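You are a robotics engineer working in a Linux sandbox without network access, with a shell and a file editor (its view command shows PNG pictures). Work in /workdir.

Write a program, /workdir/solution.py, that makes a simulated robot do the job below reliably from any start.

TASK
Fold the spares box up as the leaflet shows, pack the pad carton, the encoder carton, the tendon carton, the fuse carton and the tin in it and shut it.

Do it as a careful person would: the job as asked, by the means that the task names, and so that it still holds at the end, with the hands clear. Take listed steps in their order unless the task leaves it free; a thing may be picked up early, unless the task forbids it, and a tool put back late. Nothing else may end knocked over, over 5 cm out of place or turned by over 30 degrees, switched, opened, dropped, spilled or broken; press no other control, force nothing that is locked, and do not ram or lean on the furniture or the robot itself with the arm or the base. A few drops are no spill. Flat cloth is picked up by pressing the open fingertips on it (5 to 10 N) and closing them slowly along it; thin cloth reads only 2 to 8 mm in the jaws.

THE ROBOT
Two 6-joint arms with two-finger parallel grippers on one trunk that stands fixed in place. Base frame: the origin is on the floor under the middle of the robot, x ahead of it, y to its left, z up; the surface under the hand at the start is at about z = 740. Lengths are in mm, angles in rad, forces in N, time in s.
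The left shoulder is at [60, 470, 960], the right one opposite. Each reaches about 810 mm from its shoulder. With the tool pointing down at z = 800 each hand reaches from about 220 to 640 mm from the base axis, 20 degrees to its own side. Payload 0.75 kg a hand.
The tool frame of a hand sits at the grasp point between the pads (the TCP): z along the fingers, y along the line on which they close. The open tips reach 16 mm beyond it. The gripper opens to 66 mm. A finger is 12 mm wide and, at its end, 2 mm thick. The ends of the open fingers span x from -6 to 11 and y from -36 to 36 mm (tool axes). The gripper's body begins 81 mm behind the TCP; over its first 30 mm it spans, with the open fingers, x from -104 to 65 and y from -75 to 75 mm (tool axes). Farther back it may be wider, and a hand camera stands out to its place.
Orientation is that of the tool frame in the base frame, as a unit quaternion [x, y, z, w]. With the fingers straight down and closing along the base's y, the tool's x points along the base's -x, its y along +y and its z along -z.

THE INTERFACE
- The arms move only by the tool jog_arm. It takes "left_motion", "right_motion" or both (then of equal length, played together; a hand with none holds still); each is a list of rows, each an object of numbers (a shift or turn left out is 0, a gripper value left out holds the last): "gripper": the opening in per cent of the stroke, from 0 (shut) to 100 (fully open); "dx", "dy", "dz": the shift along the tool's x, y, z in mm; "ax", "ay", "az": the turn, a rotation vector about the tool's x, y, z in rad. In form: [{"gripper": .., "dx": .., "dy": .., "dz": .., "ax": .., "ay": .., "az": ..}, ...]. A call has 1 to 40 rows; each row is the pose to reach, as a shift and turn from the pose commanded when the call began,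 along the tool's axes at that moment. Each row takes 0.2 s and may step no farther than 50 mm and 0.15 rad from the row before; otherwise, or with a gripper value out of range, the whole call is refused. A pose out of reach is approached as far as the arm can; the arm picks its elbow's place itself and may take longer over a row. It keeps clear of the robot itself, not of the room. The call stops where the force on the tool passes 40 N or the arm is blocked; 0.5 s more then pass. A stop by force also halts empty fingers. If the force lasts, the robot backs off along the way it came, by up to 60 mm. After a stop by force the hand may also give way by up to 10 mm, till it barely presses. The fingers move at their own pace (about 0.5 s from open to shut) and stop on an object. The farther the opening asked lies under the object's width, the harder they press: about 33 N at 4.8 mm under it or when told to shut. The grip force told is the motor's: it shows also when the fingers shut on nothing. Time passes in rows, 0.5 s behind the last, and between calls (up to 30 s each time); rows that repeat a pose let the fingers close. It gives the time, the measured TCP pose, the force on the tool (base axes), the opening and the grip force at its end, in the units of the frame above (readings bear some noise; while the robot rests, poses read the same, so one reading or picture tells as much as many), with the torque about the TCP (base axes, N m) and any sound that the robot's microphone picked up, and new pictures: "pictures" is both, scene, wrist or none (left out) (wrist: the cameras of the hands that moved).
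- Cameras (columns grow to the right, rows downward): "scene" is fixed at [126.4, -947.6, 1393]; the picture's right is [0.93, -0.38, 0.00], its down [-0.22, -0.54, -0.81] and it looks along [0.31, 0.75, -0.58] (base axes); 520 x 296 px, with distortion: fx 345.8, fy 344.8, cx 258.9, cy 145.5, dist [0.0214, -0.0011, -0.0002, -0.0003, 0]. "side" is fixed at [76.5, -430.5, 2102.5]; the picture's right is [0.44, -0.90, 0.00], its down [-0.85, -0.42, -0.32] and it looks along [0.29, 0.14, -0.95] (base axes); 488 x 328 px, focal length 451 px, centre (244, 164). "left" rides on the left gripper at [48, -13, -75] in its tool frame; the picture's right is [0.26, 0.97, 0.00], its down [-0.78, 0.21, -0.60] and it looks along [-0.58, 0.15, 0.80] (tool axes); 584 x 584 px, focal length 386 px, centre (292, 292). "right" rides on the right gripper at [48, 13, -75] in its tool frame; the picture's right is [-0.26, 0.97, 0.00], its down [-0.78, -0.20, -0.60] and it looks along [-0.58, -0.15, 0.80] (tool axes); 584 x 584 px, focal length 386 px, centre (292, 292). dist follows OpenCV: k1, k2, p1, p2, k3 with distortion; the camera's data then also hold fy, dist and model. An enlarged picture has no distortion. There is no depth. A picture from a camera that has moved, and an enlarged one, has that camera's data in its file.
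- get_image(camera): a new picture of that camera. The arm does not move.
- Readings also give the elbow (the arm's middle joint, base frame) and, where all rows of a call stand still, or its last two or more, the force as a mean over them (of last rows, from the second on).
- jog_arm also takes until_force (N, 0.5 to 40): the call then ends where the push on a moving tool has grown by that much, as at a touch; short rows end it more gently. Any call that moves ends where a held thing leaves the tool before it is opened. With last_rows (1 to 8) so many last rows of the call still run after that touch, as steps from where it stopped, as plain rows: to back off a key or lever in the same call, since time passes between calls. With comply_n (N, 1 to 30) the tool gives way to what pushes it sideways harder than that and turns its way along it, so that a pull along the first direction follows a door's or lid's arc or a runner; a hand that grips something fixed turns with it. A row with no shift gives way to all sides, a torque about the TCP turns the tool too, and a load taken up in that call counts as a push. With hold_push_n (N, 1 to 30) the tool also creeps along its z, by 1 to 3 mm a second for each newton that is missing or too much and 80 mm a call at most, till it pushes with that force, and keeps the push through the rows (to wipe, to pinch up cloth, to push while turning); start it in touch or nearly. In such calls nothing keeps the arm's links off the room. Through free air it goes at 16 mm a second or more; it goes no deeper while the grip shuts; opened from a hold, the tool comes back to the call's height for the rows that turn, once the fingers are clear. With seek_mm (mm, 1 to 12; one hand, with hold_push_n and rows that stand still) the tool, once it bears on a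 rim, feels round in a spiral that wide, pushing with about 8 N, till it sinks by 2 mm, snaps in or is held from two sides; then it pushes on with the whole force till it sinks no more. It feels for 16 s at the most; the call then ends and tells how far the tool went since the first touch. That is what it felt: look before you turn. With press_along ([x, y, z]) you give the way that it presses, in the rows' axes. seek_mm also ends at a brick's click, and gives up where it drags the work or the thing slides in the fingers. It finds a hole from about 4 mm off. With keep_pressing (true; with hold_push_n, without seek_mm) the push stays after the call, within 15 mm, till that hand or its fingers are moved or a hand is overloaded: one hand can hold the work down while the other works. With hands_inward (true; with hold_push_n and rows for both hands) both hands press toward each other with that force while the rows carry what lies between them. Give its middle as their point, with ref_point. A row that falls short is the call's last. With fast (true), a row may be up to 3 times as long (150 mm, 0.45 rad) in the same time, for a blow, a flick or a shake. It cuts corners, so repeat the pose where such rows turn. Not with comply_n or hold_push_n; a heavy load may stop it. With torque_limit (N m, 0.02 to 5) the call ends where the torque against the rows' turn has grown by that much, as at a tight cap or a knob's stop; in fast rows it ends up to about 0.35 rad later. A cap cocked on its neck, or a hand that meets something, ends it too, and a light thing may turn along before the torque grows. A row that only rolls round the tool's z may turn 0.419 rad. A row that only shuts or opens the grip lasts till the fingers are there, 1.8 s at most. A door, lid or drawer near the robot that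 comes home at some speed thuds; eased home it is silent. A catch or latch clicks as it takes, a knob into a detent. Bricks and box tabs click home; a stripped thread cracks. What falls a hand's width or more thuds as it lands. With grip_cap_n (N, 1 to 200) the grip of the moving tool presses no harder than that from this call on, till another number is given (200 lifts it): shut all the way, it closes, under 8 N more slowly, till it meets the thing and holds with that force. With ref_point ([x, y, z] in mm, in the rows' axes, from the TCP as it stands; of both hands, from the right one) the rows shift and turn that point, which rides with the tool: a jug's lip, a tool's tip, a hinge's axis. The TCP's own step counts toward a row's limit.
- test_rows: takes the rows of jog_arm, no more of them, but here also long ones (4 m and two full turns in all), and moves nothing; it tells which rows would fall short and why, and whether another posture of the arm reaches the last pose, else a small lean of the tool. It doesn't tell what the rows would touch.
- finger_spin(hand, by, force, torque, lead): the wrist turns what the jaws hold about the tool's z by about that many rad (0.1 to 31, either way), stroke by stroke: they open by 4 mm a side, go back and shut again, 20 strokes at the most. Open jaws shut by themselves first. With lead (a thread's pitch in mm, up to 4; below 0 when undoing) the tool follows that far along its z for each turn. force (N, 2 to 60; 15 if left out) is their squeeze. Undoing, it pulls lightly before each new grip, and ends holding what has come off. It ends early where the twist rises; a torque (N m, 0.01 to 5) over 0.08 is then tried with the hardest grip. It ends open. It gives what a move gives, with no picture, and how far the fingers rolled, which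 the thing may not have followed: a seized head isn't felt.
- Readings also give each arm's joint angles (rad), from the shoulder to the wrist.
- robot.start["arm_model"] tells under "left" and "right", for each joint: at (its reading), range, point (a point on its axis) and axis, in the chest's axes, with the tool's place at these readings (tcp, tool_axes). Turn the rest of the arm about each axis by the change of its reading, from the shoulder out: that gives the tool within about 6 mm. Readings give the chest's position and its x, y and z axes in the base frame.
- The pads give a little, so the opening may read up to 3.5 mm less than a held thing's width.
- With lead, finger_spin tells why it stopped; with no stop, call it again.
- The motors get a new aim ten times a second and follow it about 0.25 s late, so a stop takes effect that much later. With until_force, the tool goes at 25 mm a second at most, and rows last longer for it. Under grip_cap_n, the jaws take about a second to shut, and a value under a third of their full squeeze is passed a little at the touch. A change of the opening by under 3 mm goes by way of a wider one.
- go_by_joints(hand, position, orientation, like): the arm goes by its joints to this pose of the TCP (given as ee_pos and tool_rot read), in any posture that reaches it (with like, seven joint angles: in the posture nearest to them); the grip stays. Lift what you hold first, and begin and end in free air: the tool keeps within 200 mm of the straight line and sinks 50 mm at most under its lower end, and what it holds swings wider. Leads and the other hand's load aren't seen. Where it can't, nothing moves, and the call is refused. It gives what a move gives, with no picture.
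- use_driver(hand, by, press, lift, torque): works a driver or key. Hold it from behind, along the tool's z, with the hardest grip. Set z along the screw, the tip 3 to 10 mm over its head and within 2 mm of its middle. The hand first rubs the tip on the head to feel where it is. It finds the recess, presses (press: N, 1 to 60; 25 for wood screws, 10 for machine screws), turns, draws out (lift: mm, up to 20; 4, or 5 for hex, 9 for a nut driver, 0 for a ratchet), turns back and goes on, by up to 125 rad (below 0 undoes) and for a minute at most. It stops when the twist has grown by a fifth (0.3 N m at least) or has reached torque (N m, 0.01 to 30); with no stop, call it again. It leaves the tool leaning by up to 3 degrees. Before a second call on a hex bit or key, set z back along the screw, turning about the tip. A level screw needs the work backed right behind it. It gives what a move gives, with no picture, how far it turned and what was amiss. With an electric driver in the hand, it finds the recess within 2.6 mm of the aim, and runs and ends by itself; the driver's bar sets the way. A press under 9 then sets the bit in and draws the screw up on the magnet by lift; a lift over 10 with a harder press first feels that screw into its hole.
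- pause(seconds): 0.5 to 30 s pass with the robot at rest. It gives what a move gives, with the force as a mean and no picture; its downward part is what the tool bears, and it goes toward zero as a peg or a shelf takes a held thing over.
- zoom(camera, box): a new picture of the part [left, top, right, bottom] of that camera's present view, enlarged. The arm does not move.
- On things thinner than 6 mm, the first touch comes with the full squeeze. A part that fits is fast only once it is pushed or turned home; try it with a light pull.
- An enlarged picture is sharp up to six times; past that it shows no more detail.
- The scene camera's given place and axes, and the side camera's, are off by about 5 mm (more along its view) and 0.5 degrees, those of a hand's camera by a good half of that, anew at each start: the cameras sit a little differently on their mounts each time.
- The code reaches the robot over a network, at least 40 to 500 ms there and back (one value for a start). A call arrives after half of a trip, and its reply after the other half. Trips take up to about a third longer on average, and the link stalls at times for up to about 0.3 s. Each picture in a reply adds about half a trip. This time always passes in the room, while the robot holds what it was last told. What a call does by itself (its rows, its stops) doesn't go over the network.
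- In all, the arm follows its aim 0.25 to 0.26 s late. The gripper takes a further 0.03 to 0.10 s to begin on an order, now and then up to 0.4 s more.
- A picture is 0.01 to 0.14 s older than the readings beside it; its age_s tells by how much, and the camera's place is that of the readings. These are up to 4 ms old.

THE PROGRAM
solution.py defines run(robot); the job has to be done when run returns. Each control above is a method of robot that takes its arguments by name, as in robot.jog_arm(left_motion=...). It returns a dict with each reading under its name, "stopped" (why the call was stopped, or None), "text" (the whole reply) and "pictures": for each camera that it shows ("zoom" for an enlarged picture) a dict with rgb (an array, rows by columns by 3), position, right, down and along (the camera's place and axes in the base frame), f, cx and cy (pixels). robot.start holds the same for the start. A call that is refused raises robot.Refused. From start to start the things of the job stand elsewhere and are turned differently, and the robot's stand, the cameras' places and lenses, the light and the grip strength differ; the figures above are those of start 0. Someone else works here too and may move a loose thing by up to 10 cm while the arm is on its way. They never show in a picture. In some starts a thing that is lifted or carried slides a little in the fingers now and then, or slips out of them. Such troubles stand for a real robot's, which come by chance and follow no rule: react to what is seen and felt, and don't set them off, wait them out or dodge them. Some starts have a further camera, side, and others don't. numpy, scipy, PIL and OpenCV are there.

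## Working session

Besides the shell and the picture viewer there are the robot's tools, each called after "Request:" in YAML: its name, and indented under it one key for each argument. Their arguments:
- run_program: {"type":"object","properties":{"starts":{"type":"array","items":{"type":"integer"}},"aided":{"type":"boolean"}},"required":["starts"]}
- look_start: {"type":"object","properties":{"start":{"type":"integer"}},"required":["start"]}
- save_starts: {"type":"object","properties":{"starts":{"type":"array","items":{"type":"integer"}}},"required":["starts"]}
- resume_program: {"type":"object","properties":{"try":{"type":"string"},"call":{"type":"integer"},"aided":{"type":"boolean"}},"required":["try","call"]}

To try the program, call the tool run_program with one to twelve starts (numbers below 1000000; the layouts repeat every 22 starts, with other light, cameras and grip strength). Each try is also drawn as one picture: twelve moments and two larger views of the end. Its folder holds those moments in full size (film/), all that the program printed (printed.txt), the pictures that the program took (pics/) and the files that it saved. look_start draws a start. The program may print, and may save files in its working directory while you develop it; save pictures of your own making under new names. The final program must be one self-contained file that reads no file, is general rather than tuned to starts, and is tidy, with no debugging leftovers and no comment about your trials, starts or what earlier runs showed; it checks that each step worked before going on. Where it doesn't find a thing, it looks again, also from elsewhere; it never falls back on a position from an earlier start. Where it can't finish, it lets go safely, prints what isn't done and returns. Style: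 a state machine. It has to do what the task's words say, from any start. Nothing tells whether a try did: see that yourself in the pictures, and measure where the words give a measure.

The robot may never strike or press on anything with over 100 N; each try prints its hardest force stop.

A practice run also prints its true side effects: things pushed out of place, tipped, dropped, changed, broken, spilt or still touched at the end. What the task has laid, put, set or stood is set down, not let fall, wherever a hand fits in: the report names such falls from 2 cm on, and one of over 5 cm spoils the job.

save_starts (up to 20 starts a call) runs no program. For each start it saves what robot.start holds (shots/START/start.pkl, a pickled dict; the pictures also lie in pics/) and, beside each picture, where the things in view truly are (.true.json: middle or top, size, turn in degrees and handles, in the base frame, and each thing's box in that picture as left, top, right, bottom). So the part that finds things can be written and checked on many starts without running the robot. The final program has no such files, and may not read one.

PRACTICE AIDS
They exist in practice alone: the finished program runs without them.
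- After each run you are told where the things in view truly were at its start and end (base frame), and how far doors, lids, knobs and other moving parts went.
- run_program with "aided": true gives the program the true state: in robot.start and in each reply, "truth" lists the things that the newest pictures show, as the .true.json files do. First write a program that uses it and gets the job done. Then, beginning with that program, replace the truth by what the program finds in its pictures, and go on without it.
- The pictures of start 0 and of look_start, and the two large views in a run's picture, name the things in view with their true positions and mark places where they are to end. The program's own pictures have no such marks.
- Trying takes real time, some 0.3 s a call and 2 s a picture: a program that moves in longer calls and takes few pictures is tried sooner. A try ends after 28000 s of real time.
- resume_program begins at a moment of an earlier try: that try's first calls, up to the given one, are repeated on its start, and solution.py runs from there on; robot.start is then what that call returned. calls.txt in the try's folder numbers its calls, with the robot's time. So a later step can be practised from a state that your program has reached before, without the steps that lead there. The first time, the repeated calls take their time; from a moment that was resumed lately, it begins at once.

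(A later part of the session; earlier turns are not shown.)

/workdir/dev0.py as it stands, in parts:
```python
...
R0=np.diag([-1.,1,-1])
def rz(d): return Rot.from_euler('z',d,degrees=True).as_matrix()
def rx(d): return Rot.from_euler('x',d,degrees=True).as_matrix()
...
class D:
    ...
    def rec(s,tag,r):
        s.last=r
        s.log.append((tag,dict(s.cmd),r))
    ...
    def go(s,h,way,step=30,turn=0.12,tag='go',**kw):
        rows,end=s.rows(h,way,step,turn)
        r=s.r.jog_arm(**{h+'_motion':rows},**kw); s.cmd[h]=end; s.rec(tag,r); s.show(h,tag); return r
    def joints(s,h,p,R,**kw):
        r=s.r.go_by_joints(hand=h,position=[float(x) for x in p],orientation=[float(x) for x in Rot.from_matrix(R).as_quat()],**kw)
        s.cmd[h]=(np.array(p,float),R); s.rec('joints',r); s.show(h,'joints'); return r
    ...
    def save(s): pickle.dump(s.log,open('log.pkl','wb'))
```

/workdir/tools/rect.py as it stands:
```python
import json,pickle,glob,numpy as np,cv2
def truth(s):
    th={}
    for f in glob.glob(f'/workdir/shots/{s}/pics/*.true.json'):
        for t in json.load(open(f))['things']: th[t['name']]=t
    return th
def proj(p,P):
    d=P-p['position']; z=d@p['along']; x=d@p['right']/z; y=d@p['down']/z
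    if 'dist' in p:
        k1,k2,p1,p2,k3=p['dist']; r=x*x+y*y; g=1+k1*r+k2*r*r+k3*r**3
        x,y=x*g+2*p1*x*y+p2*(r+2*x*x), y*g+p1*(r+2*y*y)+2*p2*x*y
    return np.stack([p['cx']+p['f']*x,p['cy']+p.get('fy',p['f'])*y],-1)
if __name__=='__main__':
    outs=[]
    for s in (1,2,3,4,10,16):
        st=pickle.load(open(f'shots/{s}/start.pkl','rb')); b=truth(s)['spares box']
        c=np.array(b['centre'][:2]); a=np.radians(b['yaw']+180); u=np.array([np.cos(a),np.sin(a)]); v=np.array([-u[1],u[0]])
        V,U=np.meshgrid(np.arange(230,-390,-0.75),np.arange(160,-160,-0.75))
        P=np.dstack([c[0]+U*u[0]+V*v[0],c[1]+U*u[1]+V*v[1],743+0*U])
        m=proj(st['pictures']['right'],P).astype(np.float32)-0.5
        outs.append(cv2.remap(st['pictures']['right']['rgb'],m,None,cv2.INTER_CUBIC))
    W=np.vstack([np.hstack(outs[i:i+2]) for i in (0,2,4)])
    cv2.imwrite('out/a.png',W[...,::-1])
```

View /workdir/out/a.png

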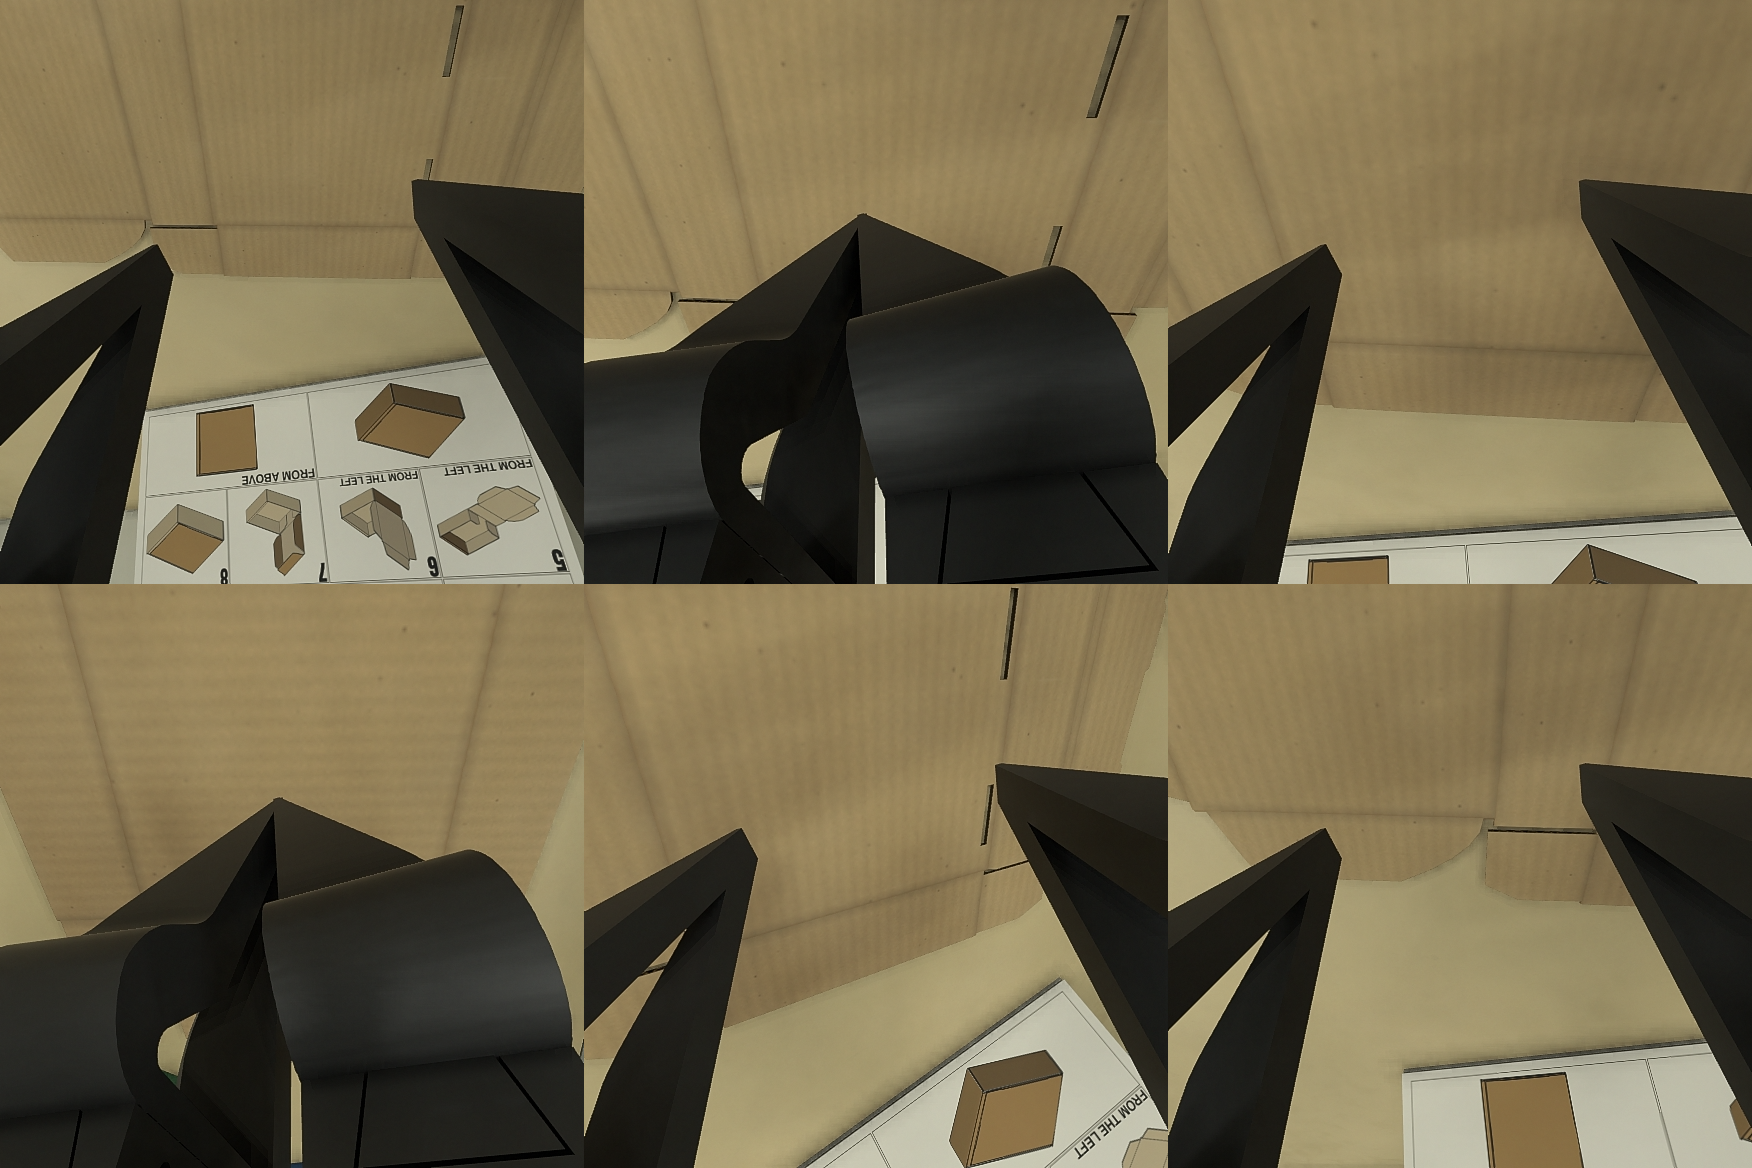

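```bash
cd /workdir; cat >> dev0.py <<'E'
def proj(p,P):
    d=np.asarray(P,float)-p['position']; z=d@p['along']; x=d@p['right']/z; y=d@p['down']/z
    if 'dist' in p:
        k1,k2,p1,p2,k3=p['dist']; r=x*x+y*y; g=1+k1*r+k2*r*r+k3*r**3
        x,y=x*g+2*p1*x*y+p2*(r+2*x*x), y*g+p1*(r+2*y*y)+2*p2*x*y
    return np.stack([p['cx']+p['f']*x,p['cy']+p.get('fy',p['f'])*y],-1)
def zoomat(d,cam,P,k,tag='zoom'):
    p=d.r.start['pictures'][cam]; H,W=p['rgb'].shape[:2]; x,y=proj(p,P)
    x=min(max(x,W/k/2),W-W/k/2); y=min(max(y,H/k/2),H-H/k/2)
    r=d.r.zoom(camera=cam,box=[float(x-W/k/2),float(y-H/k/2),float(x+W/k/2),float(y+H/k/2)]); d.rec(tag,r); return r
E
cat > e2.py <<'E'
def run(robot):
    d=D(robot)
    try:
        d.joints('right',[150,-750,1050],rz(-60)@R0)
        c=np.array([414,-131,743.]); u=rz(-13)[:,0]; v=rz(-13)[:,1]
        for a in (-70,70):
            for b in (130,-20,-170,-280):
                zoomat(d,'side',c+a*u+b*v,4.5)
        zoomat(d,'side',c-70*v,1.7)
        cam=robot.start['pictures']['scene']
        P=np.array([400,-300,980.])
        z=cam['right']; x=cam['along']; 
        w=P-cam['position']; w/=np.linalg.norm(w)
        z=np.cross(np.cross(w,[0,0,-1]),w); z/=np.linalg.norm(z)
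        y=w; x=np.cross(y,z); R=np.column_stack([x,y,z])
        R=rx(-0)@R
        z=cam['right']*1.0; z=z-w*(z@w); z/=np.linalg.norm(z); y=w; x=np.cross(y,z)
        R=np.column_stack([x,y,z])
        if R[2,0]<0: R=R@rz(180)
        d.joints('right',P+z*80,R)
        P=P+z*80
        zoomat(d,'scene',P-z*50,2.5); zoomat(d,'scene',P-z*25,6)
        d.go('right',[(P,R,0),(P,R,0),(P,R,0)]); zoomat(d,'scene',P-z*25,6)
        d.go('right',[(P,R@rz(90),0)]); zoomat(d,'scene',P-z*50,2.5); zoomat(d,'scene',P-z*25,6)
        d.go('right',[(P,R@rz(90),100)]*3); zoomat(d,'scene',P-z*50,2.5); zoomat(d,'scene',P-z*25,6)
    finally: d.save()
E
cat dev0.py e2.py > solution.py
```

```text
(no output)
```

Request:
run_program:
  starts: [1]
  aided: true

```text
start 1: the program ran to its end; ended at 15 s after 21 calls; force stops 0; side effects: none; picture: runs/005_start1/film.png
truly, at the start (base frame, mm): spares box middle [414.0, -131.0, 741.0], turned 167.0 degrees; pad carton middle [397.0, 126.0, 749.0], turned -133.0 degrees; spares box inside top [414.0, -132.0, 743.0], turned 167.0 degrees; encoder carton middle [493.0, 282.0, 750.0], turned -4.0 degrees; tendon carton middle [570.0, 101.0, 749.0], turned 128.0 degrees; fuse carton middle [304.0, 121.0, 749.0], turned -138.0 degrees; tin middle [586.0, 221.0, 749.0], turned 96.0 degrees; spares box right side middle [310.0, -106.0, 741.0], turned to -0.0 degrees (shut 90.0, open 0.0); spares box right front ear middle [336.0, 4.0, 741.0], turned to -0.0 degrees (shut 90.0, open 0.0); spares box inner wall middle [454.0, 34.0, 741.0], turned to -0.0 degrees (shut 90.0, open 0.0); spares box wall top middle [447.0, 7.0, 741.0], turned to -0.0 degrees (shut 90.0, open 0.0); spares box front wall middle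 [440.0, -22.0, 741.0], turned to -0.0 degrees (shut 90.0, open 0.0); spares box right back ear middle [284.0, -215.0, 741.0], turned to 0.0 degrees (shut 90.0, open 0.0); spares box back wall middle [388.0, -240.0, 741.0], turned to -0.0 degrees (shut 90.0, open 0.0); spares box left front ear middle [544.0, -46.0, 741.0], turned to -0.0 degrees (shut 90.0, open 0.0); spares box left side middle [518.0, -156.0, 741.0], turned to -0.0 degrees (shut 90.0, open 0.0)
truly, at the end (base frame, mm): spares box middle [414.0, -131.0, 741.0], turned 167.0 degrees; pad carton middle [397.0, 126.0, 749.0], turned -133.0 degrees; spares box inside top [414.0, -132.0, 743.0], turned 167.0 degrees; encoder carton middle [493.0, 282.0, 750.0], turned -4.0 degrees; tendon carton middle [570.0, 101.0, 749.0], turned 128.0 degrees; fuse carton middle [304.0, 121.0, 749.0], turned -138.0 degrees; tin middle [586.0, 221.0, 749.0], turned 96.0 degrees; spares box left back ear middle [492.0, -264.0, 741.0], turned to 0.0 degrees (shut 90.0, open 0.0); spares box left lid wing middle [457.0, -370.0, 741.0], turned to 0.0 degrees (shut 90.0, open 0.0); spares box back wall middle [388.0, -240.0, 741.0], turned to -0.0 degrees (shut 90.0, open 0.0); spares box lid middle [363.0, -344.0, 741.0], turned to 0.0 degrees (shut 90.0, open 0.0); spares box left side middle [518.0, -156.0, 741.0], turned to -0.0 degrees (shut 90.0, open 0.0); spares box lid flap middle [339.0, -444.0, 741.0], turned to 0.0 degrees (shut 90.0, open 0.0); spares box right lid wing middle [268.0, -325.0, 741.0], turned to 0.0 degrees (shut 90.0, open 0.0); spares box right back ear middle [284.0, -215.0, 741.0], turned to 0.0 degrees (shut 90.0, open 0.0); spares box inner wall middle [454.0, 34.0, 741.0], turned to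 -0.0 degrees (shut 90.0, open 0.0)
truly, parts that move: spares box right side turns from 90 (shut) to 0 (open) degrees: -0 at the start, -0 to -0 on the way, -0 at the end; spares box right front ear turns from 90 (shut) to 0 (open) degrees: -0 at the start, -0 to -0 on the way, -0 at the end; spares box inner wall turns from 90 (shut) to 0 (open) degrees: -0 at the start, -0 to -0 on the way, -0 at the end; spares box wall top turns from 90 (shut) to 0 (open) degrees: -0 at the start, -0 to -0 on the way, -0 at the end; spares box front wall turns from 90 (shut) to 0 (open) degrees: -0 at the start, -0 to -0 on the way, -0 at the end; spares box right back ear turns from 90 (shut) to 0 (open) degrees: 0 at the start, 0 to 0 on the way, 0 at the end; spares box back wall turns from 90 (shut) to 0 (open) degrees: -0 at the start, -0 to -0 on the way, -0 at the end; spares box left front ear turns from 90 (shut) to 0 (open) degrees: -0 at the start, -0 to -0 on the way, -0 at the end
1 joints r t=3.4 cmd=[ 150. -750. 1050.] err=[ 1.2  0.8 -0.8] rot=[0.6 0.1 0.4] F=[0.4, -0.4, 4.2] w=65.9 
11 joints r t=7.8 cmd=[ 478.4 -315.7  978.6] err=[ 0.3 -2.4 -2.4] rot=[ 0.2  0.4 -0.7] F=[-1.2, -1.0, 5.0] w=65.9 
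14 go r t=9.7 cmd=[ 478.4 -315.7  978.6] err=[ 0.1 -0.5 -2.7] rot=[-0.1  0.3 -0.1] F=[0.2, 2.3, 4.1] w=0.1 
16 go r t=13.2 cmd=[ 478.4 -315.7  978.6] err=[-0.3 -1.2 -4.9] rot=[-0.5  0.7 -0.1] F=[0.8, 1.5, 2.0] w=0.1 
19 go r t=15.1 cmd=[ 478.4 -315.7  978.6] err=[-0.4 -1.5 -5.2] rot=[-0.5  0.8 -0.2] F=[2.1, 0.4, 0.5] w=65.6
```

```bash
cd /workdir; cat > tools/m2.py <<'E'
import sys; sys.path.insert(0,'tools')
from rect import *
L=pickle.load(open('runs/005_start1/log.pkl','rb'))
c=np.array([414,-131.]); a=np.radians(-13.4); u=np.array([np.cos(a),np.sin(a)]); v=np.array([-u[1],u[0]])
s=1/3
V,U=np.meshgrid(np.arange(220,-360,-s),np.arange(150,-150,-s))
P=np.dstack([c[0]+U*u[0]+V*v[0],c[1]+U*u[1]+V*v[1],743+0*U])
acc=0;W=0
for i in range(2,11):
    p=L[i][2]['pictures']['zoom']
    m=proj(p,P).astype(np.float32)-0.5
    w=np.clip(np.minimum(np.minimum(m[...,0],487-m[...,0]),np.minimum(m[...,1],327-m[...,1])),0,30)*(1 if i<10 else 1e-3)
    acc=acc+cv2.remap(p['rgb'],m,None,cv2.INTER_CUBIC)*w[...,None]; W=W+w[...,None]
im=(acc/(W+1e-9)).astype(np.uint8)
cv2.imwrite('out/mosaic.png',im[...,::-1])
im=im.copy()
for vv in range(-350,221,50): cv2.putText(im,str(vv),(int((220-vv)/s)-10,15),0,0.5,(255,0,0),1); cv2.line(im,(int((220-vv)/s),18),(int((220-vv)/s),30),(255,0,0))
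for uu in range(-150,151,50): cv2.putText(im,str(uu),(0,int((150-uu)/s)),0,0.5,(255,0,0),1)
cv2.imwrite('out/a.png',im[...,::-1])
ims=[cv2.resize(L[i][2]['pictures']['zoom']['rgb'],None,fx=1.5,fy=1.5) for i in (12,13,15,17,18,20,21,21)]
W=np.vstack([np.hstack(ims[i:i+2]) for i in (0,2,4,6)])
cv2.imwrite('out/b.png',((W/255.)**0.6*255).astype(np.uint8)[...,::-1])
E
python3 tools/m2.py
```

```text
(no output)
```

View /workdir/out/a.png

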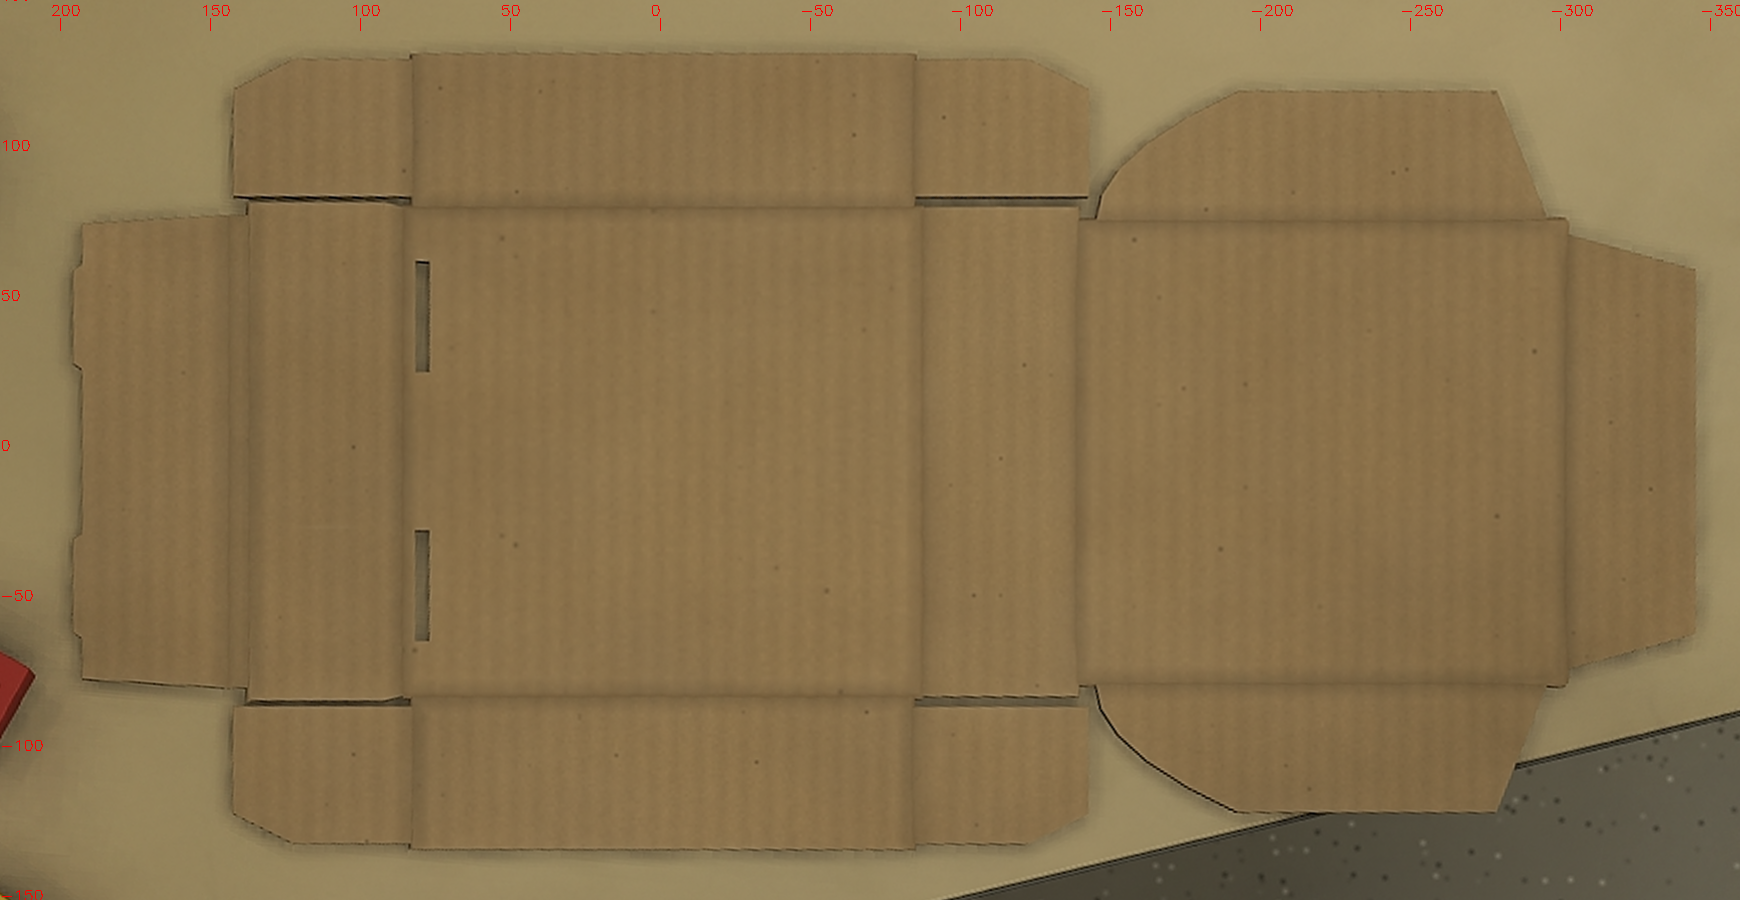

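View /workdir/out/b.png

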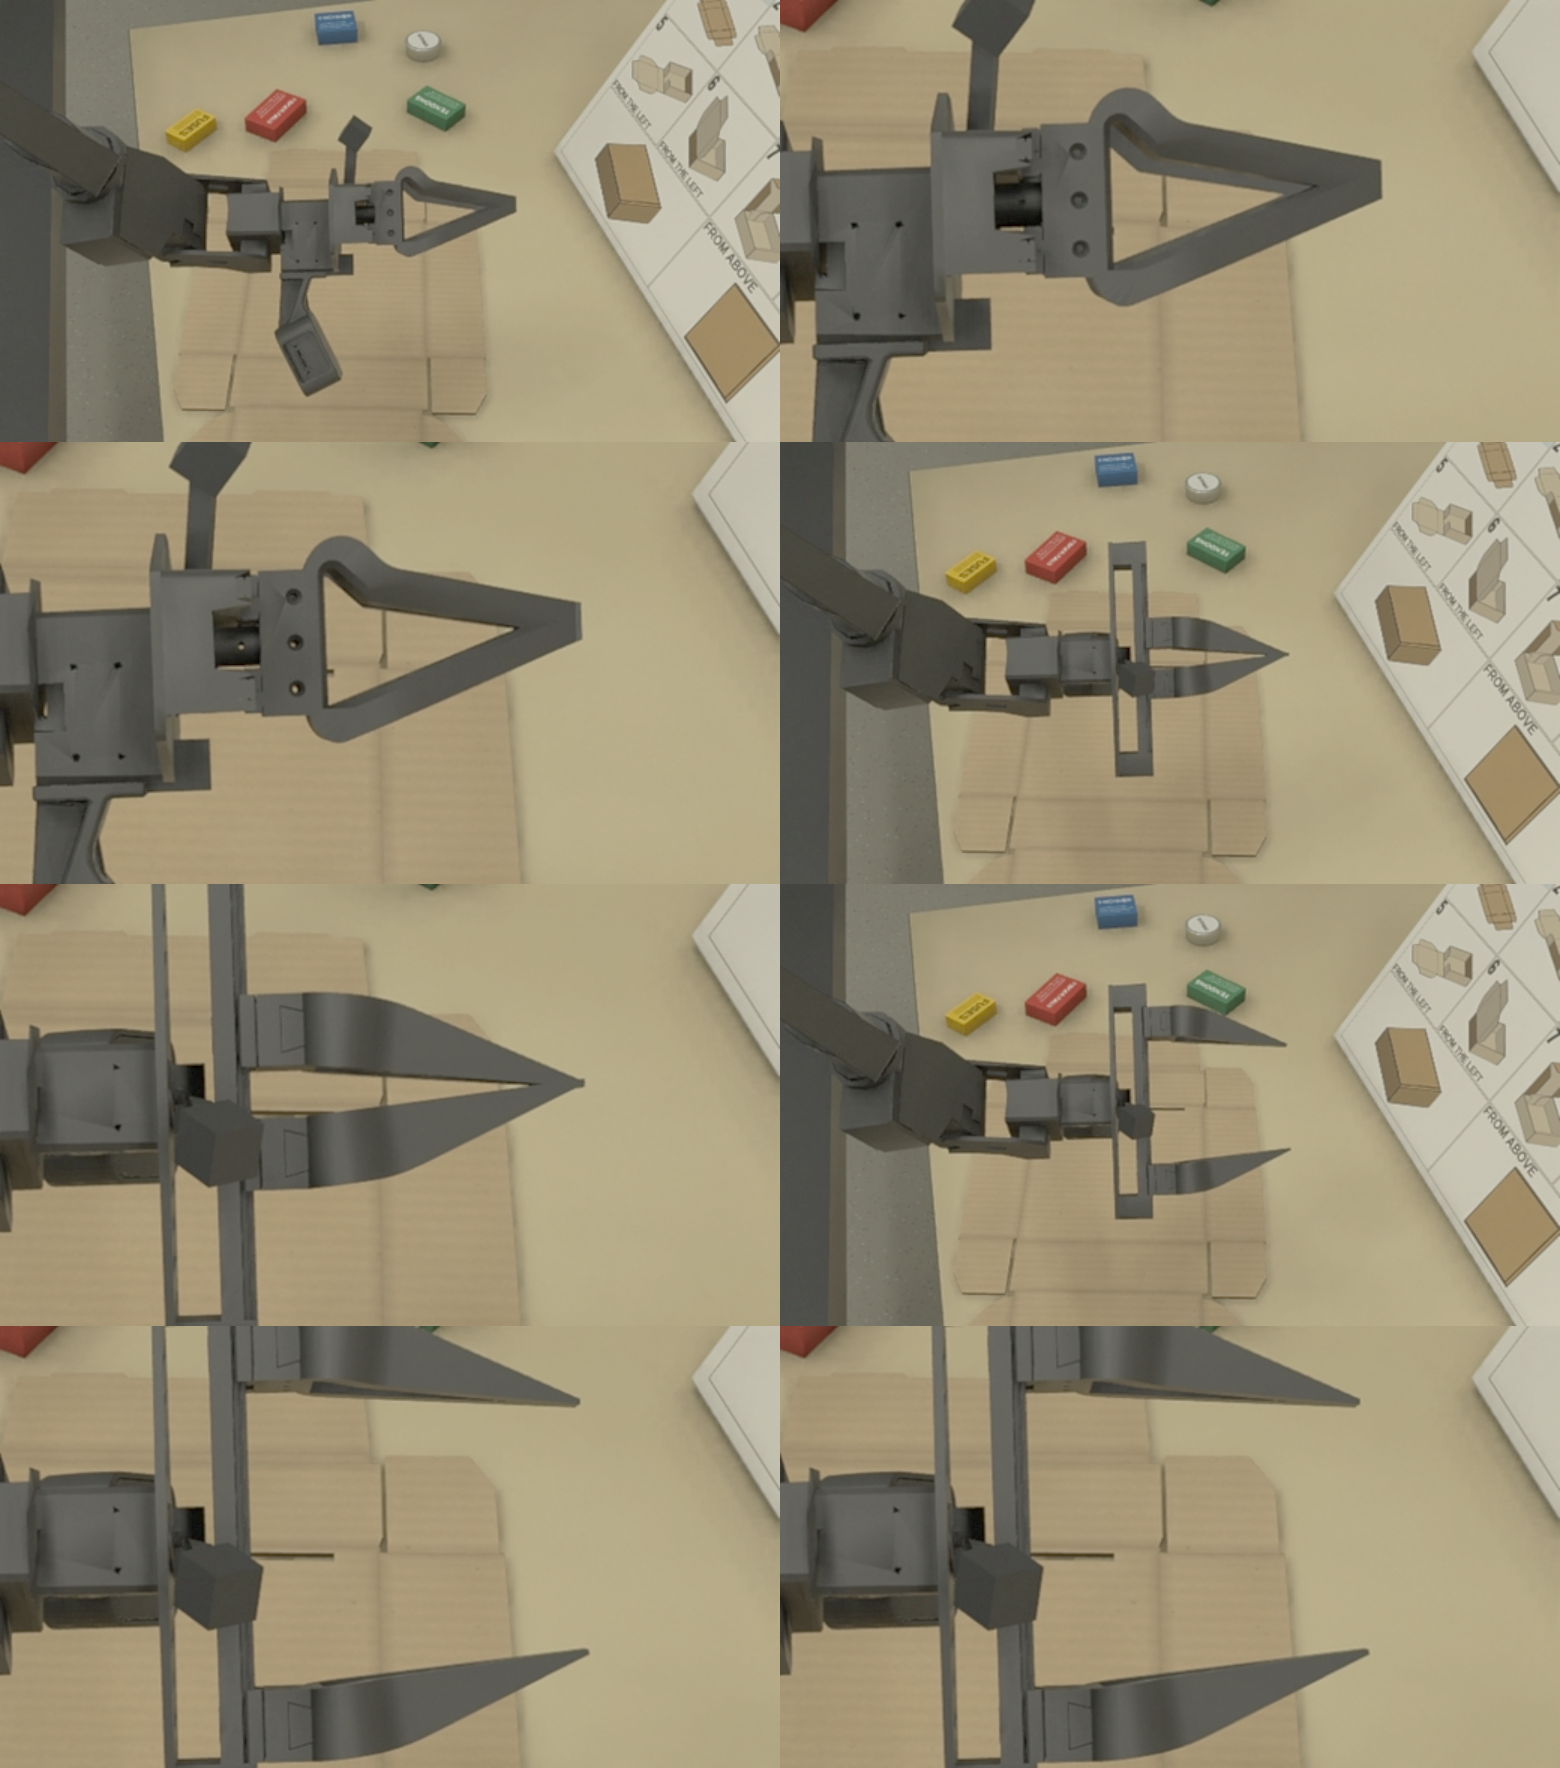

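```bash
cd /workdir
python3 -c "
import pickle,numpy as np,cv2
ims=[]
for s,c in ((1,'right'),(3,'right'),(7,'right'),(10,'right'),(13,'right'),(7,'left')):
    a=pickle.load(open(f'shots/{s}/start.pkl','rb'))['pictures'][c]['rgb'].astype(np.float32)
    l=np.log(cv2.GaussianBlur(a,(0,0),0.7)+4)
    ch=l[...,0]-l[...,1]; ch-=np.median(ch[:250])
    ims.append(np.clip(128+ch*800,0,255))
cv2.imwrite('out/a.png',np.vstack([np.hstack(ims[:3]),np.hstack(ims[3:])]))
"
```

```text
[ WARN:0@0.068] global loadsave.cpp:1063 imwrite_ Unsupported depth image for selected encoder is fallbacked to CV_8U.
```

View /workdir/out/a.png

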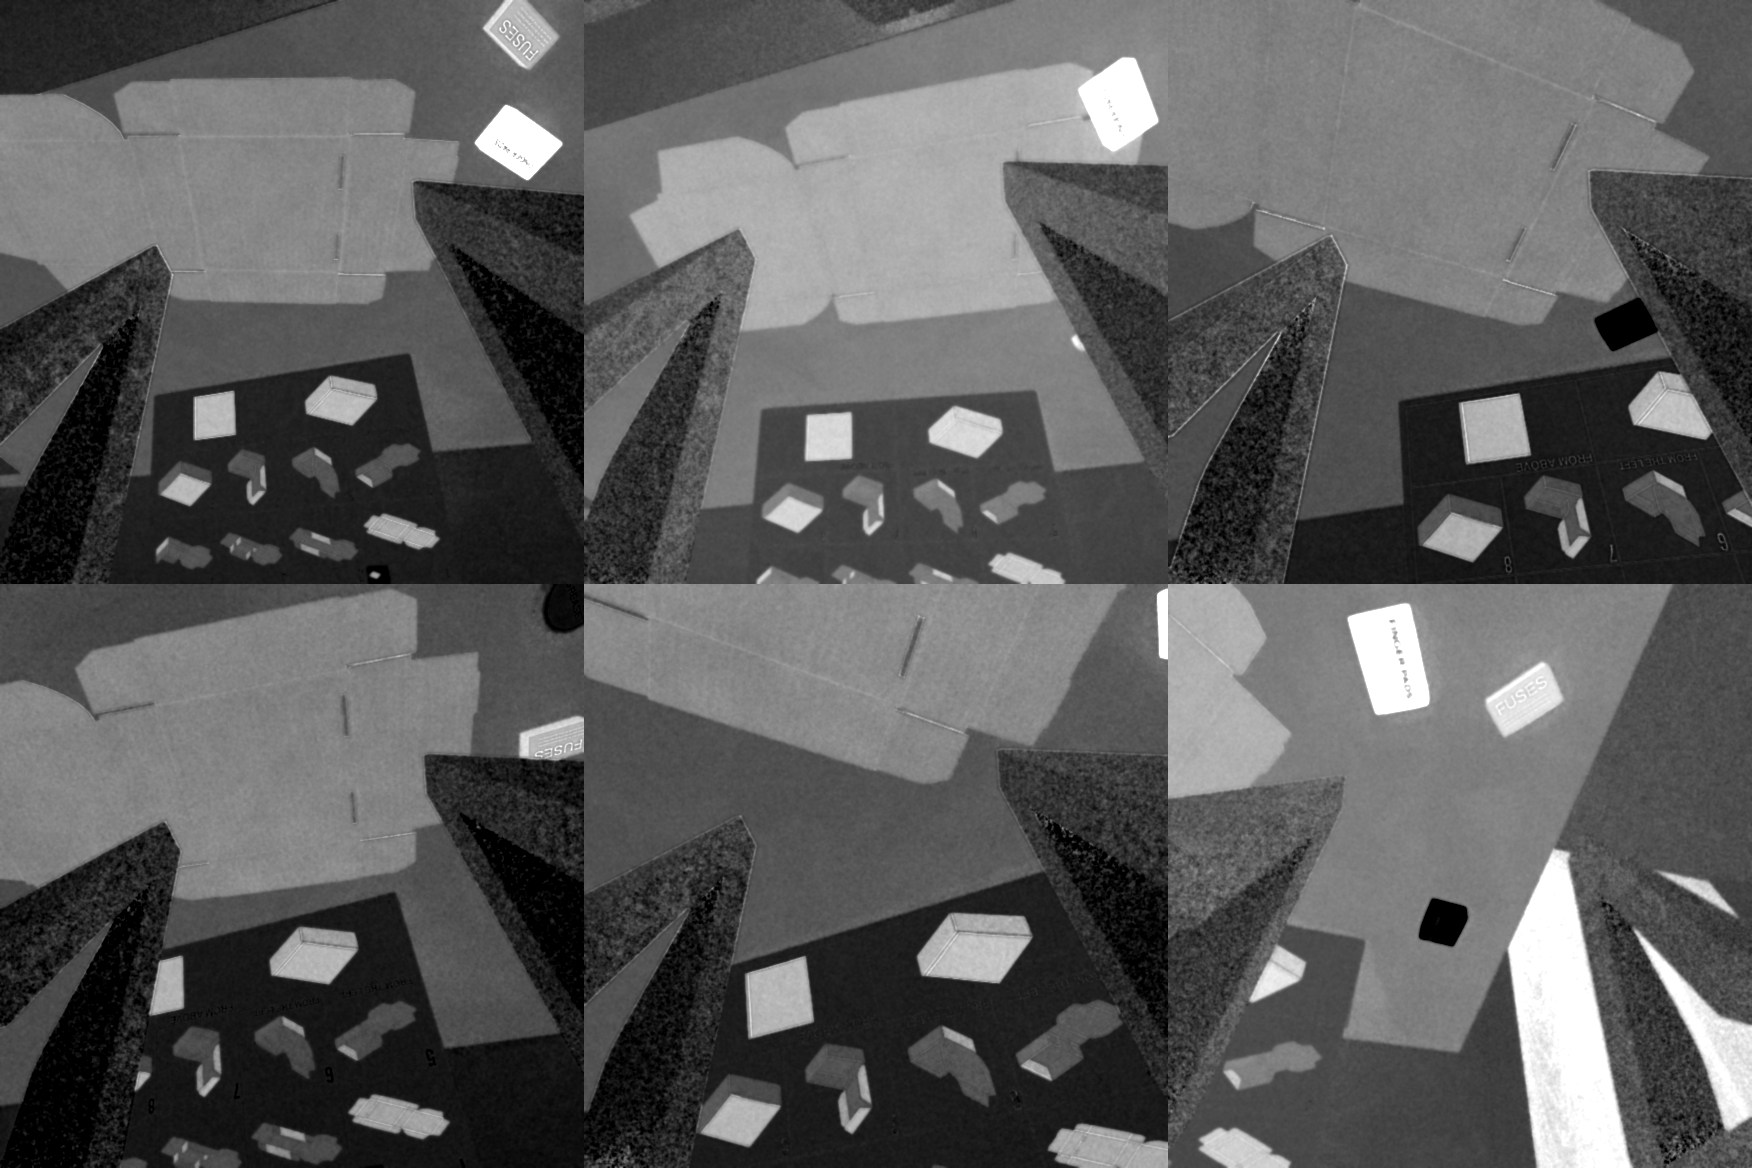

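```bash
cd /workdir; cat > tools/vis0.py <<'E'
import sys; sys.path.insert(0,'/workdir/tools')
import numpy as np,cv2,pickle
from scipy.spatial.transform import Rotation as Rot
from scipy.ndimage import map_coordinates
from rect import proj,truth
HALF=[(0,193.5),(27,193.5),(28.5,196.6),(61.5,196.6),(63,193.5),(76,193.5),(78.8,144.4),(78.8,138),(84.8,138),(84.8,142.4),(120.8,142.4),(130.8,122.7),(130.8,84.1),(132.5,84.1),(132.5,-84.1),(130.8,-84.1),(130.8,-122.7),(120.8,-142.4),(84.8,-142.4),(84.8,-138.3),(77.5,-138.3),(78,-144.3),(86,-146.3),(94,-151.5),(103,-161),(111.5,-174.5),(120.2,-191.7),(120.2,-278),(78,-294.3),(77.5,-301.3),(72.3,-301.5),(60.5,-344.3),(0,-344.3)]
OUT=np.array(HALF+[(-a,b) for a,b in HALF[-2:0:-1]])
def samples(step=4):
    P=[];N=[];I=[]
    for k,(a,b) in enumerate(zip(OUT,np.roll(OUT,-1,0))):
        L=np.linalg.norm(b-a)
        if L<8: continue
        t=(b-a)/L; n=np.array([-t[1],t[0]])
        for s in np.linspace(2.5,L-2.5,max(2,int(L/step))): P.append(a+t*s);N.append(n);I.append(k)
    return np.array(P),np.array(N),np.array(I)
SP,SN,SI=samples()
def chroma(rgb,s=0.8):
    l=np.log(cv2.GaussianBlur(rgb.astype(np.float32),(0,0),s)+4); return l[...,0]-l[...,1], l[...,1]
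def moved(p,x):
    R=Rot.from_rotvec(x[3:]).as_matrix(); q=dict(p); q['position']=p['position']+x[:3]
    for k in('right','down','along'): q[k]=R@p[k]
    return q
def world(box,P,z):
    c,s=np.cos(box[2]),np.sin(box[2]); return np.column_stack([box[0]+c*P[:,0]-s*P[:,1],box[1]+s*P[:,0]+c*P[:,1],740+z+0*P[:,0]])
def find(p,ch,lum,box,reach):
    W=world(box,SP,0); Nw=world(box,SP+SN,0)-W
    facing=((p['position']-W)*Nw).sum(1)>0; W[:,2]+=np.where(facing,0,2.5)
    T=np.cross(Nw,[0,0,1.]); a=proj(p,W); t=proj(p,W+T)-a; n=np.column_stack([-t[:,1],t[:,0]]); n/=np.linalg.norm(n,axis=1)[:,None]
    n*=np.sign(((proj(p,W+Nw)-a)*n).sum(1))[:,None]; t=np.column_stack([-n[:,1],n[:,0]])
    s=np.arange(-reach-4,reach+4.01,0.5); G=a[:,None,None]+n[:,None,None]*s[None,:,None,None]+t[:,None,None]*np.array([-2,0,2.])[None,None,:,None]-0.5
    v=map_coordinates(ch,[G[...,1],G[...,0]],order=1,cval=np.nan).mean(2); L=map_coordinates(lum,[G[...,1],G[...,0]],order=1,cval=0).min(2)
    g=(v[:,:-6]-v[:,6:]); sm=s[3:-3]; wide=v[:,:-16]-v[:,16:]
    g=g[:,5:-5]; sm=sm[5:-5]; dark=np.minimum(L[:,:-16],L[:,16:])<np.log(60)
    sc=np.where(dark|~(wide>0.04)|~(wide<0.16)|np.isnan(g),0,g)
    k=np.argmax(sc*np.exp(-0.5*(sm/reach/1.5)**2),1); r=np.arange(len(k)); k=np.clip(k,1,len(sm)-2)
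    y0,y1,y2=g[r,k-1],g[r,k],g[r,k+1]; off=sm[k]+0.5*np.clip(0.5*(y0-y2)/(y0-2*y1+y2-1e-9),-1,1)
    ok=(sc[r,k]>0.025)&np.isfinite(off)&((W-p['position'])@p['along']>20)
    return W[ok],(a+n*off[:,None])[ok],n[ok],ok
def fit(p,box,prior=(8,0.06),reaches=(45,45,30,30,16,16,8,8,4,3,3)):
    ch,lum=chroma(p['rgb']); x=np.zeros(6); S=np.diag([1/prior[0]]*3+[1/prior[1]]*3)
    for reach in reaches:
        W,uv,n,ok=find(moved(p,x),ch,lum,box,reach)
        if len(W)<10: return None
        f=lambda x:((proj(moved(p,x),W)-uv)*n).sum(1)
        for it in range(6):
            r=f(x); J=np.column_stack([(f(x+e)-r)/e.sum() for e in np.diag([.01]*3+[1e-5]*3)])
            sg=max(0.4,reach/(3+it)); w=1/(1+(r/sg)**2)/sg**2/4
            H=J.T@(J*w[:,None])+S@S; x=x-np.linalg.solve(H,J.T@(w*r)+S@S@x)
    r=f(x)
    return dict(x=x,n=int((abs(r)<1).sum()),tot=len(r),rms=np.median(abs(r))*1.48,C=np.linalg.inv(H),W=W,uv=uv,r=r,ok=ok)
def boxpose(th):
    M={'spares box':(0,0),'spares box back wall':(0,-112.3),'spares box front wall':(0,112.2),'spares box inner wall':(0,169.5),'spares box left side':(107.1,0),'spares box right side':(-107.1,0),'spares box wall top':(0,141.1),'spares box right front ear':(-106.9,112.4),'spares box left front ear':(106.9,112.4),'spares box right back ear':(-106.9,-112.1),'spares box left back ear':(106.9,-112.1),'spares box lid':(0,-219.4)}
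    A=np.array([M[n] for n in M if n in th]);B=np.array([th[n]['centre'][:2] for n in M if n in th])
    a=A-A.mean(0);b=B-B.mean(0); y=np.arctan2((a[:,0]*b[:,1]-a[:,1]*b[:,0]).sum(),(a*b).sum()); c,s=np.cos(y),np.sin(y)
    t=B.mean(0)-np.array([[c,-s],[s,c]])@A.mean(0); return np.r_[t,y]
if __name__=='__main__':
    np.set_printoptions(suppress=True,linewidth=200,precision=1)
    for s in list(range(24))+[44,45]:
        st=pickle.load(open(f'shots/{s}/start.pkl','rb')); box=boxpose(truth(s)); p=st['pictures']['right']
        f=fit(p,box)
        if f is None: print(s,None); continue
        x=f['x']; R=Rot.from_rotvec(x[3:]).as_matrix(); d=np.array(st['right_ee_pos'])-p['position']
        g=fit(st['pictures']['scene'],box,(5,0.01),(8,8,4,4,2,2))
        print(s,'cam',x[:3],'rot',np.degrees(x[3:]),'tcp',x[:3]+R@d-d,f['n'],f['tot'],round(f['rms'],2),'sd',np.sqrt(np.diag(f['C']))[:3],'| scene',g['x'][:3],np.degrees(g['x'][3:]),g['n'],round(g['rms'],2))
E
python3 tools/vis0.py
```

```text
0 cam [ 1.3 -0.4  1.8] rot [-1.6 -0.2  0.3] tcp [ 1.6 -2.2  2.3] 227 228 0.21 sd [1.2 1.  0.4] | scene [-2.3  4.8 -0.7] [ 0.7  0.  -0.1] 348 0.2
1 cam [ 2.9 -1.5 -4. ] rot [-2.4 -0.4  0.3] tcp [ 3.5 -4.4 -3. ] 245 249 0.25 sd [0.7 0.7 0.6] | scene [-1.4  2.3  0.2] [0.2 0.3 0.2] 330 0.17
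2 cam [-1.8  3.6  2.7] rot [ 1.8  0.9 -2. ] tcp [-3.4  4.3  1.6] 236 237 0.25 sd [0.6 0.8 0.4] | scene [ 1.6 -1.  -0.1] [-0.2  0.3 -0.3] 350 0.16
3 cam [ 8.2 -4.7  2.3] rot [-0.4  2.4  0. ] tcp [ 5.1 -5.1  0.5] 267 271 0.18 sd [0.6 0.7 0.5] | scene [-5.6 -4.5  3.6] [ 0.6 -0.1 -0.3] 249 0.18
4 cam [ 3.2  1.6 -3. ] rot [ 1.8  1.5 -4.4] tcp [ 0.3  0.3 -4.6] 241 243 0.2 sd [0.7 1.  0.9] | scene [-1.1 -2.2  4. ] [ 0.1 -0.1  0.3] 363 0.17
5 cam [-1.8  0.8 -1.3] rot [-0.5 -2.4  3.1] tcp [1.9 2.9 0.8] 129 130 0.15 sd [2.  1.2 0.4] | scene [ 6.6  3.1 -3.7] [0.  0.3 0.3] 248 0.29
6 cam [-2.8  2.2 -0.6] rot [-0.7 -1.2  0.3] tcp [-1.2  1.5  0.5] 194 196 0.19 sd [1.7 0.9 0.4] | scene [-0.4 -5.   5.2] [-0.3 -0.  -0.2] 246 0.17
7 cam [-0.2 -2.3  1. ] rot [ 2.1  0.4 -0.7] tcp [-0.8 -0.1  0.2] 150 151 0.21 sd [0.8 2.1 0.6] | scene [ 0.3 -6.3 -0.3] [-0.2 -0.1  0.5] 266 0.17
8 cam [ 1.3 -3.6  3. ] rot [-1.5  0.3  3. ] tcp [ 1.6 -3.1  3.2] 155 155 0.19 sd [3.2 1.4 0.7] | scene [ 0.9 -8.3  3.4] [ 0.   0.3 -0.1] 336 0.2
9 cam [-3.4  2.7  3.1] rot [ 0.3 -2.3  2.4] tcp [0.1 5.2 5.1] 214 222 0.2 sd [0.6 0.5 0.5] | scene [ 5.   7.1 -3.1] [ 0.2 -0.2 -0.2] 348 0.18
10 cam [ 4.3 -7.1  2.7] rot [1.3 2.9 1.3] tcp [ 0.7 -4.3  0.1] 229 229 0.24 sd [0.7 0.8 0.4] | scene [-6.1 -3.2  8.9] [0.1 0.4 0. ] 363 0.18
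11 cam [10.1 -2.3 -7.1] rot [-3.7 -0.5 -2.1] tcp [10.2 -8.8 -5.6] 254 260 0.17 sd [0.5 0.7 0.5] | scene [0.2 0.3 3.5] [-0.2  0.6  0.1] 339 0.19
12 cam [-2.9  0.5  0.2] rot [-0.4 -1.2 -0.3] tcp [-1.4 -0.2  1.3] 120 121 0.24 sd [1.4 1.3 0.6] | scene [-0.8  1.3  1.3] [ 0.1 -0.1  0.2] 283 0.16
13 cam [-0.5  0.5  5. ] rot [ 3.   0.9 -0.5] tcp [-1.8  4.   3.7] 110 110 0.26 sd [2.2 3.5 1.3] | scene [-0.3  3.1 -2.5] [-0.2 -0.1  0.2] 225 0.18
14 cam [ 2.8 -2.9 -0.9] rot [ 2.6  1.3 -1.1] tcp [ 0.8 -0.4 -2.5] 142 143 0.27 sd [1.4 1.9 0.3] | scene [-7.1 -6.5  6.8] [ 0.1  0.2 -0.4] 306 0.18
15 cam [-2.6 -2.2 -0.9] rot [-1.1 -1.   1.6] tcp [-0.9 -2.4  0.1] 197 198 0.21 sd [0.9 0.9 0.6] | scene [3.9 2.9 2.9] [ 0.4 -0.  -0.3] 359 0.15
16 cam [ 1.3  1.8 -4.5] rot [-2.4 -2.4 -0.9] tcp [ 4.2 -2.  -1.8] 140 140 0.15 sd [1.5 1.8 0.8] | scene [-1.8 -1.4  1.4] [0.  0.1 0.9] 293 0.17
17 cam [ 3.2  0.2 -0.6] rot [-0.3  1.3 -4.5] tcp [ 0.3 -3.8 -1.6] 292 293 0.21 sd [0.5 0.7 0.5] | scene [2.9 3.6 7.7] [ 0.1 -0.   0.6] 361 0.18
18 cam [ 0.2 -1.9 -0.3] rot [-1.2 -1.2  1.9] tcp [ 2.1 -1.8  1. ] 116 119 0.15 sd [1.2 2.6 0.9] | scene [ 2.6 -4.1 -1. ] [-0.2  0.  -0. ] 278 0.21
19 cam [ 0.5 -1.  -0.6] rot [-0.5  0.2 -0. ] tcp [ 0.2 -1.6 -0.6] 283 288 0.19 sd [0.6 0.9 0.5] | scene [-1.  -3.6  2.8] [ 0.2  0.  -0. ] 362 0.18
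20 cam [-1.   5.7  2.4] rot [-2.4 -1.5 -1. ] tcp [0.7 1.7 4.4] 263 266 0.23 sd [0.5 0.6 0.3] | scene [12.3  6.7 -1.6] [ 0.2  0.4 -0.3] 360 0.2
21 cam [0.4 4.7 0.6] rot [ 0.5  0.5 -7.4] tcp [-2.3 -0.7  0.1] 152 159 0.21 sd [0.9 0.8 0.4] | scene [ 1.1 -1.1 -0.2] [-0.2  0.  -0. ] 344 0.22
22 cam [1.  1.8 4.6] rot [-1.4  0.3  0.7] tcp [0.8 0.6 4.6] 210 210 0.24 sd [1.  0.8 0.3] | scene [-6.2 -0.2  2.9] [-0.1  0.   0.5] 359 0.19
23 cam [ 4.6  1.1 -6.1] rot [-2.5 -0.   0.2] tcp [ 4.7 -2.  -5.5] 148 156 0.25 sd [0.7 0.9 0.4] | scene [3.1 3.4 7.2] [-0.1 -0.5 -0.1] 341 0.17
44 cam [ 0.9 -1.8  0.4] rot [-1.4 -0.1  0.4] tcp [ 1.1 -3.2  0.8] 233 234 0.19 sd [1.  0.9 0.4] | scene [-1.1 -1.  -0.1] [0.1 0.2 0. ] 360 0.19
45 cam [ 2.2 -0.4 -1.2] rot [-2.4 -0.5 -0.2] tcp [ 2.8 -3.6 -0.1] 260 263 0.23 sd [0.7 0.7 0.5] | scene [-6.2 -0.2  6.4] [ 0.1  0.2 -0. ] 335 0.17
```

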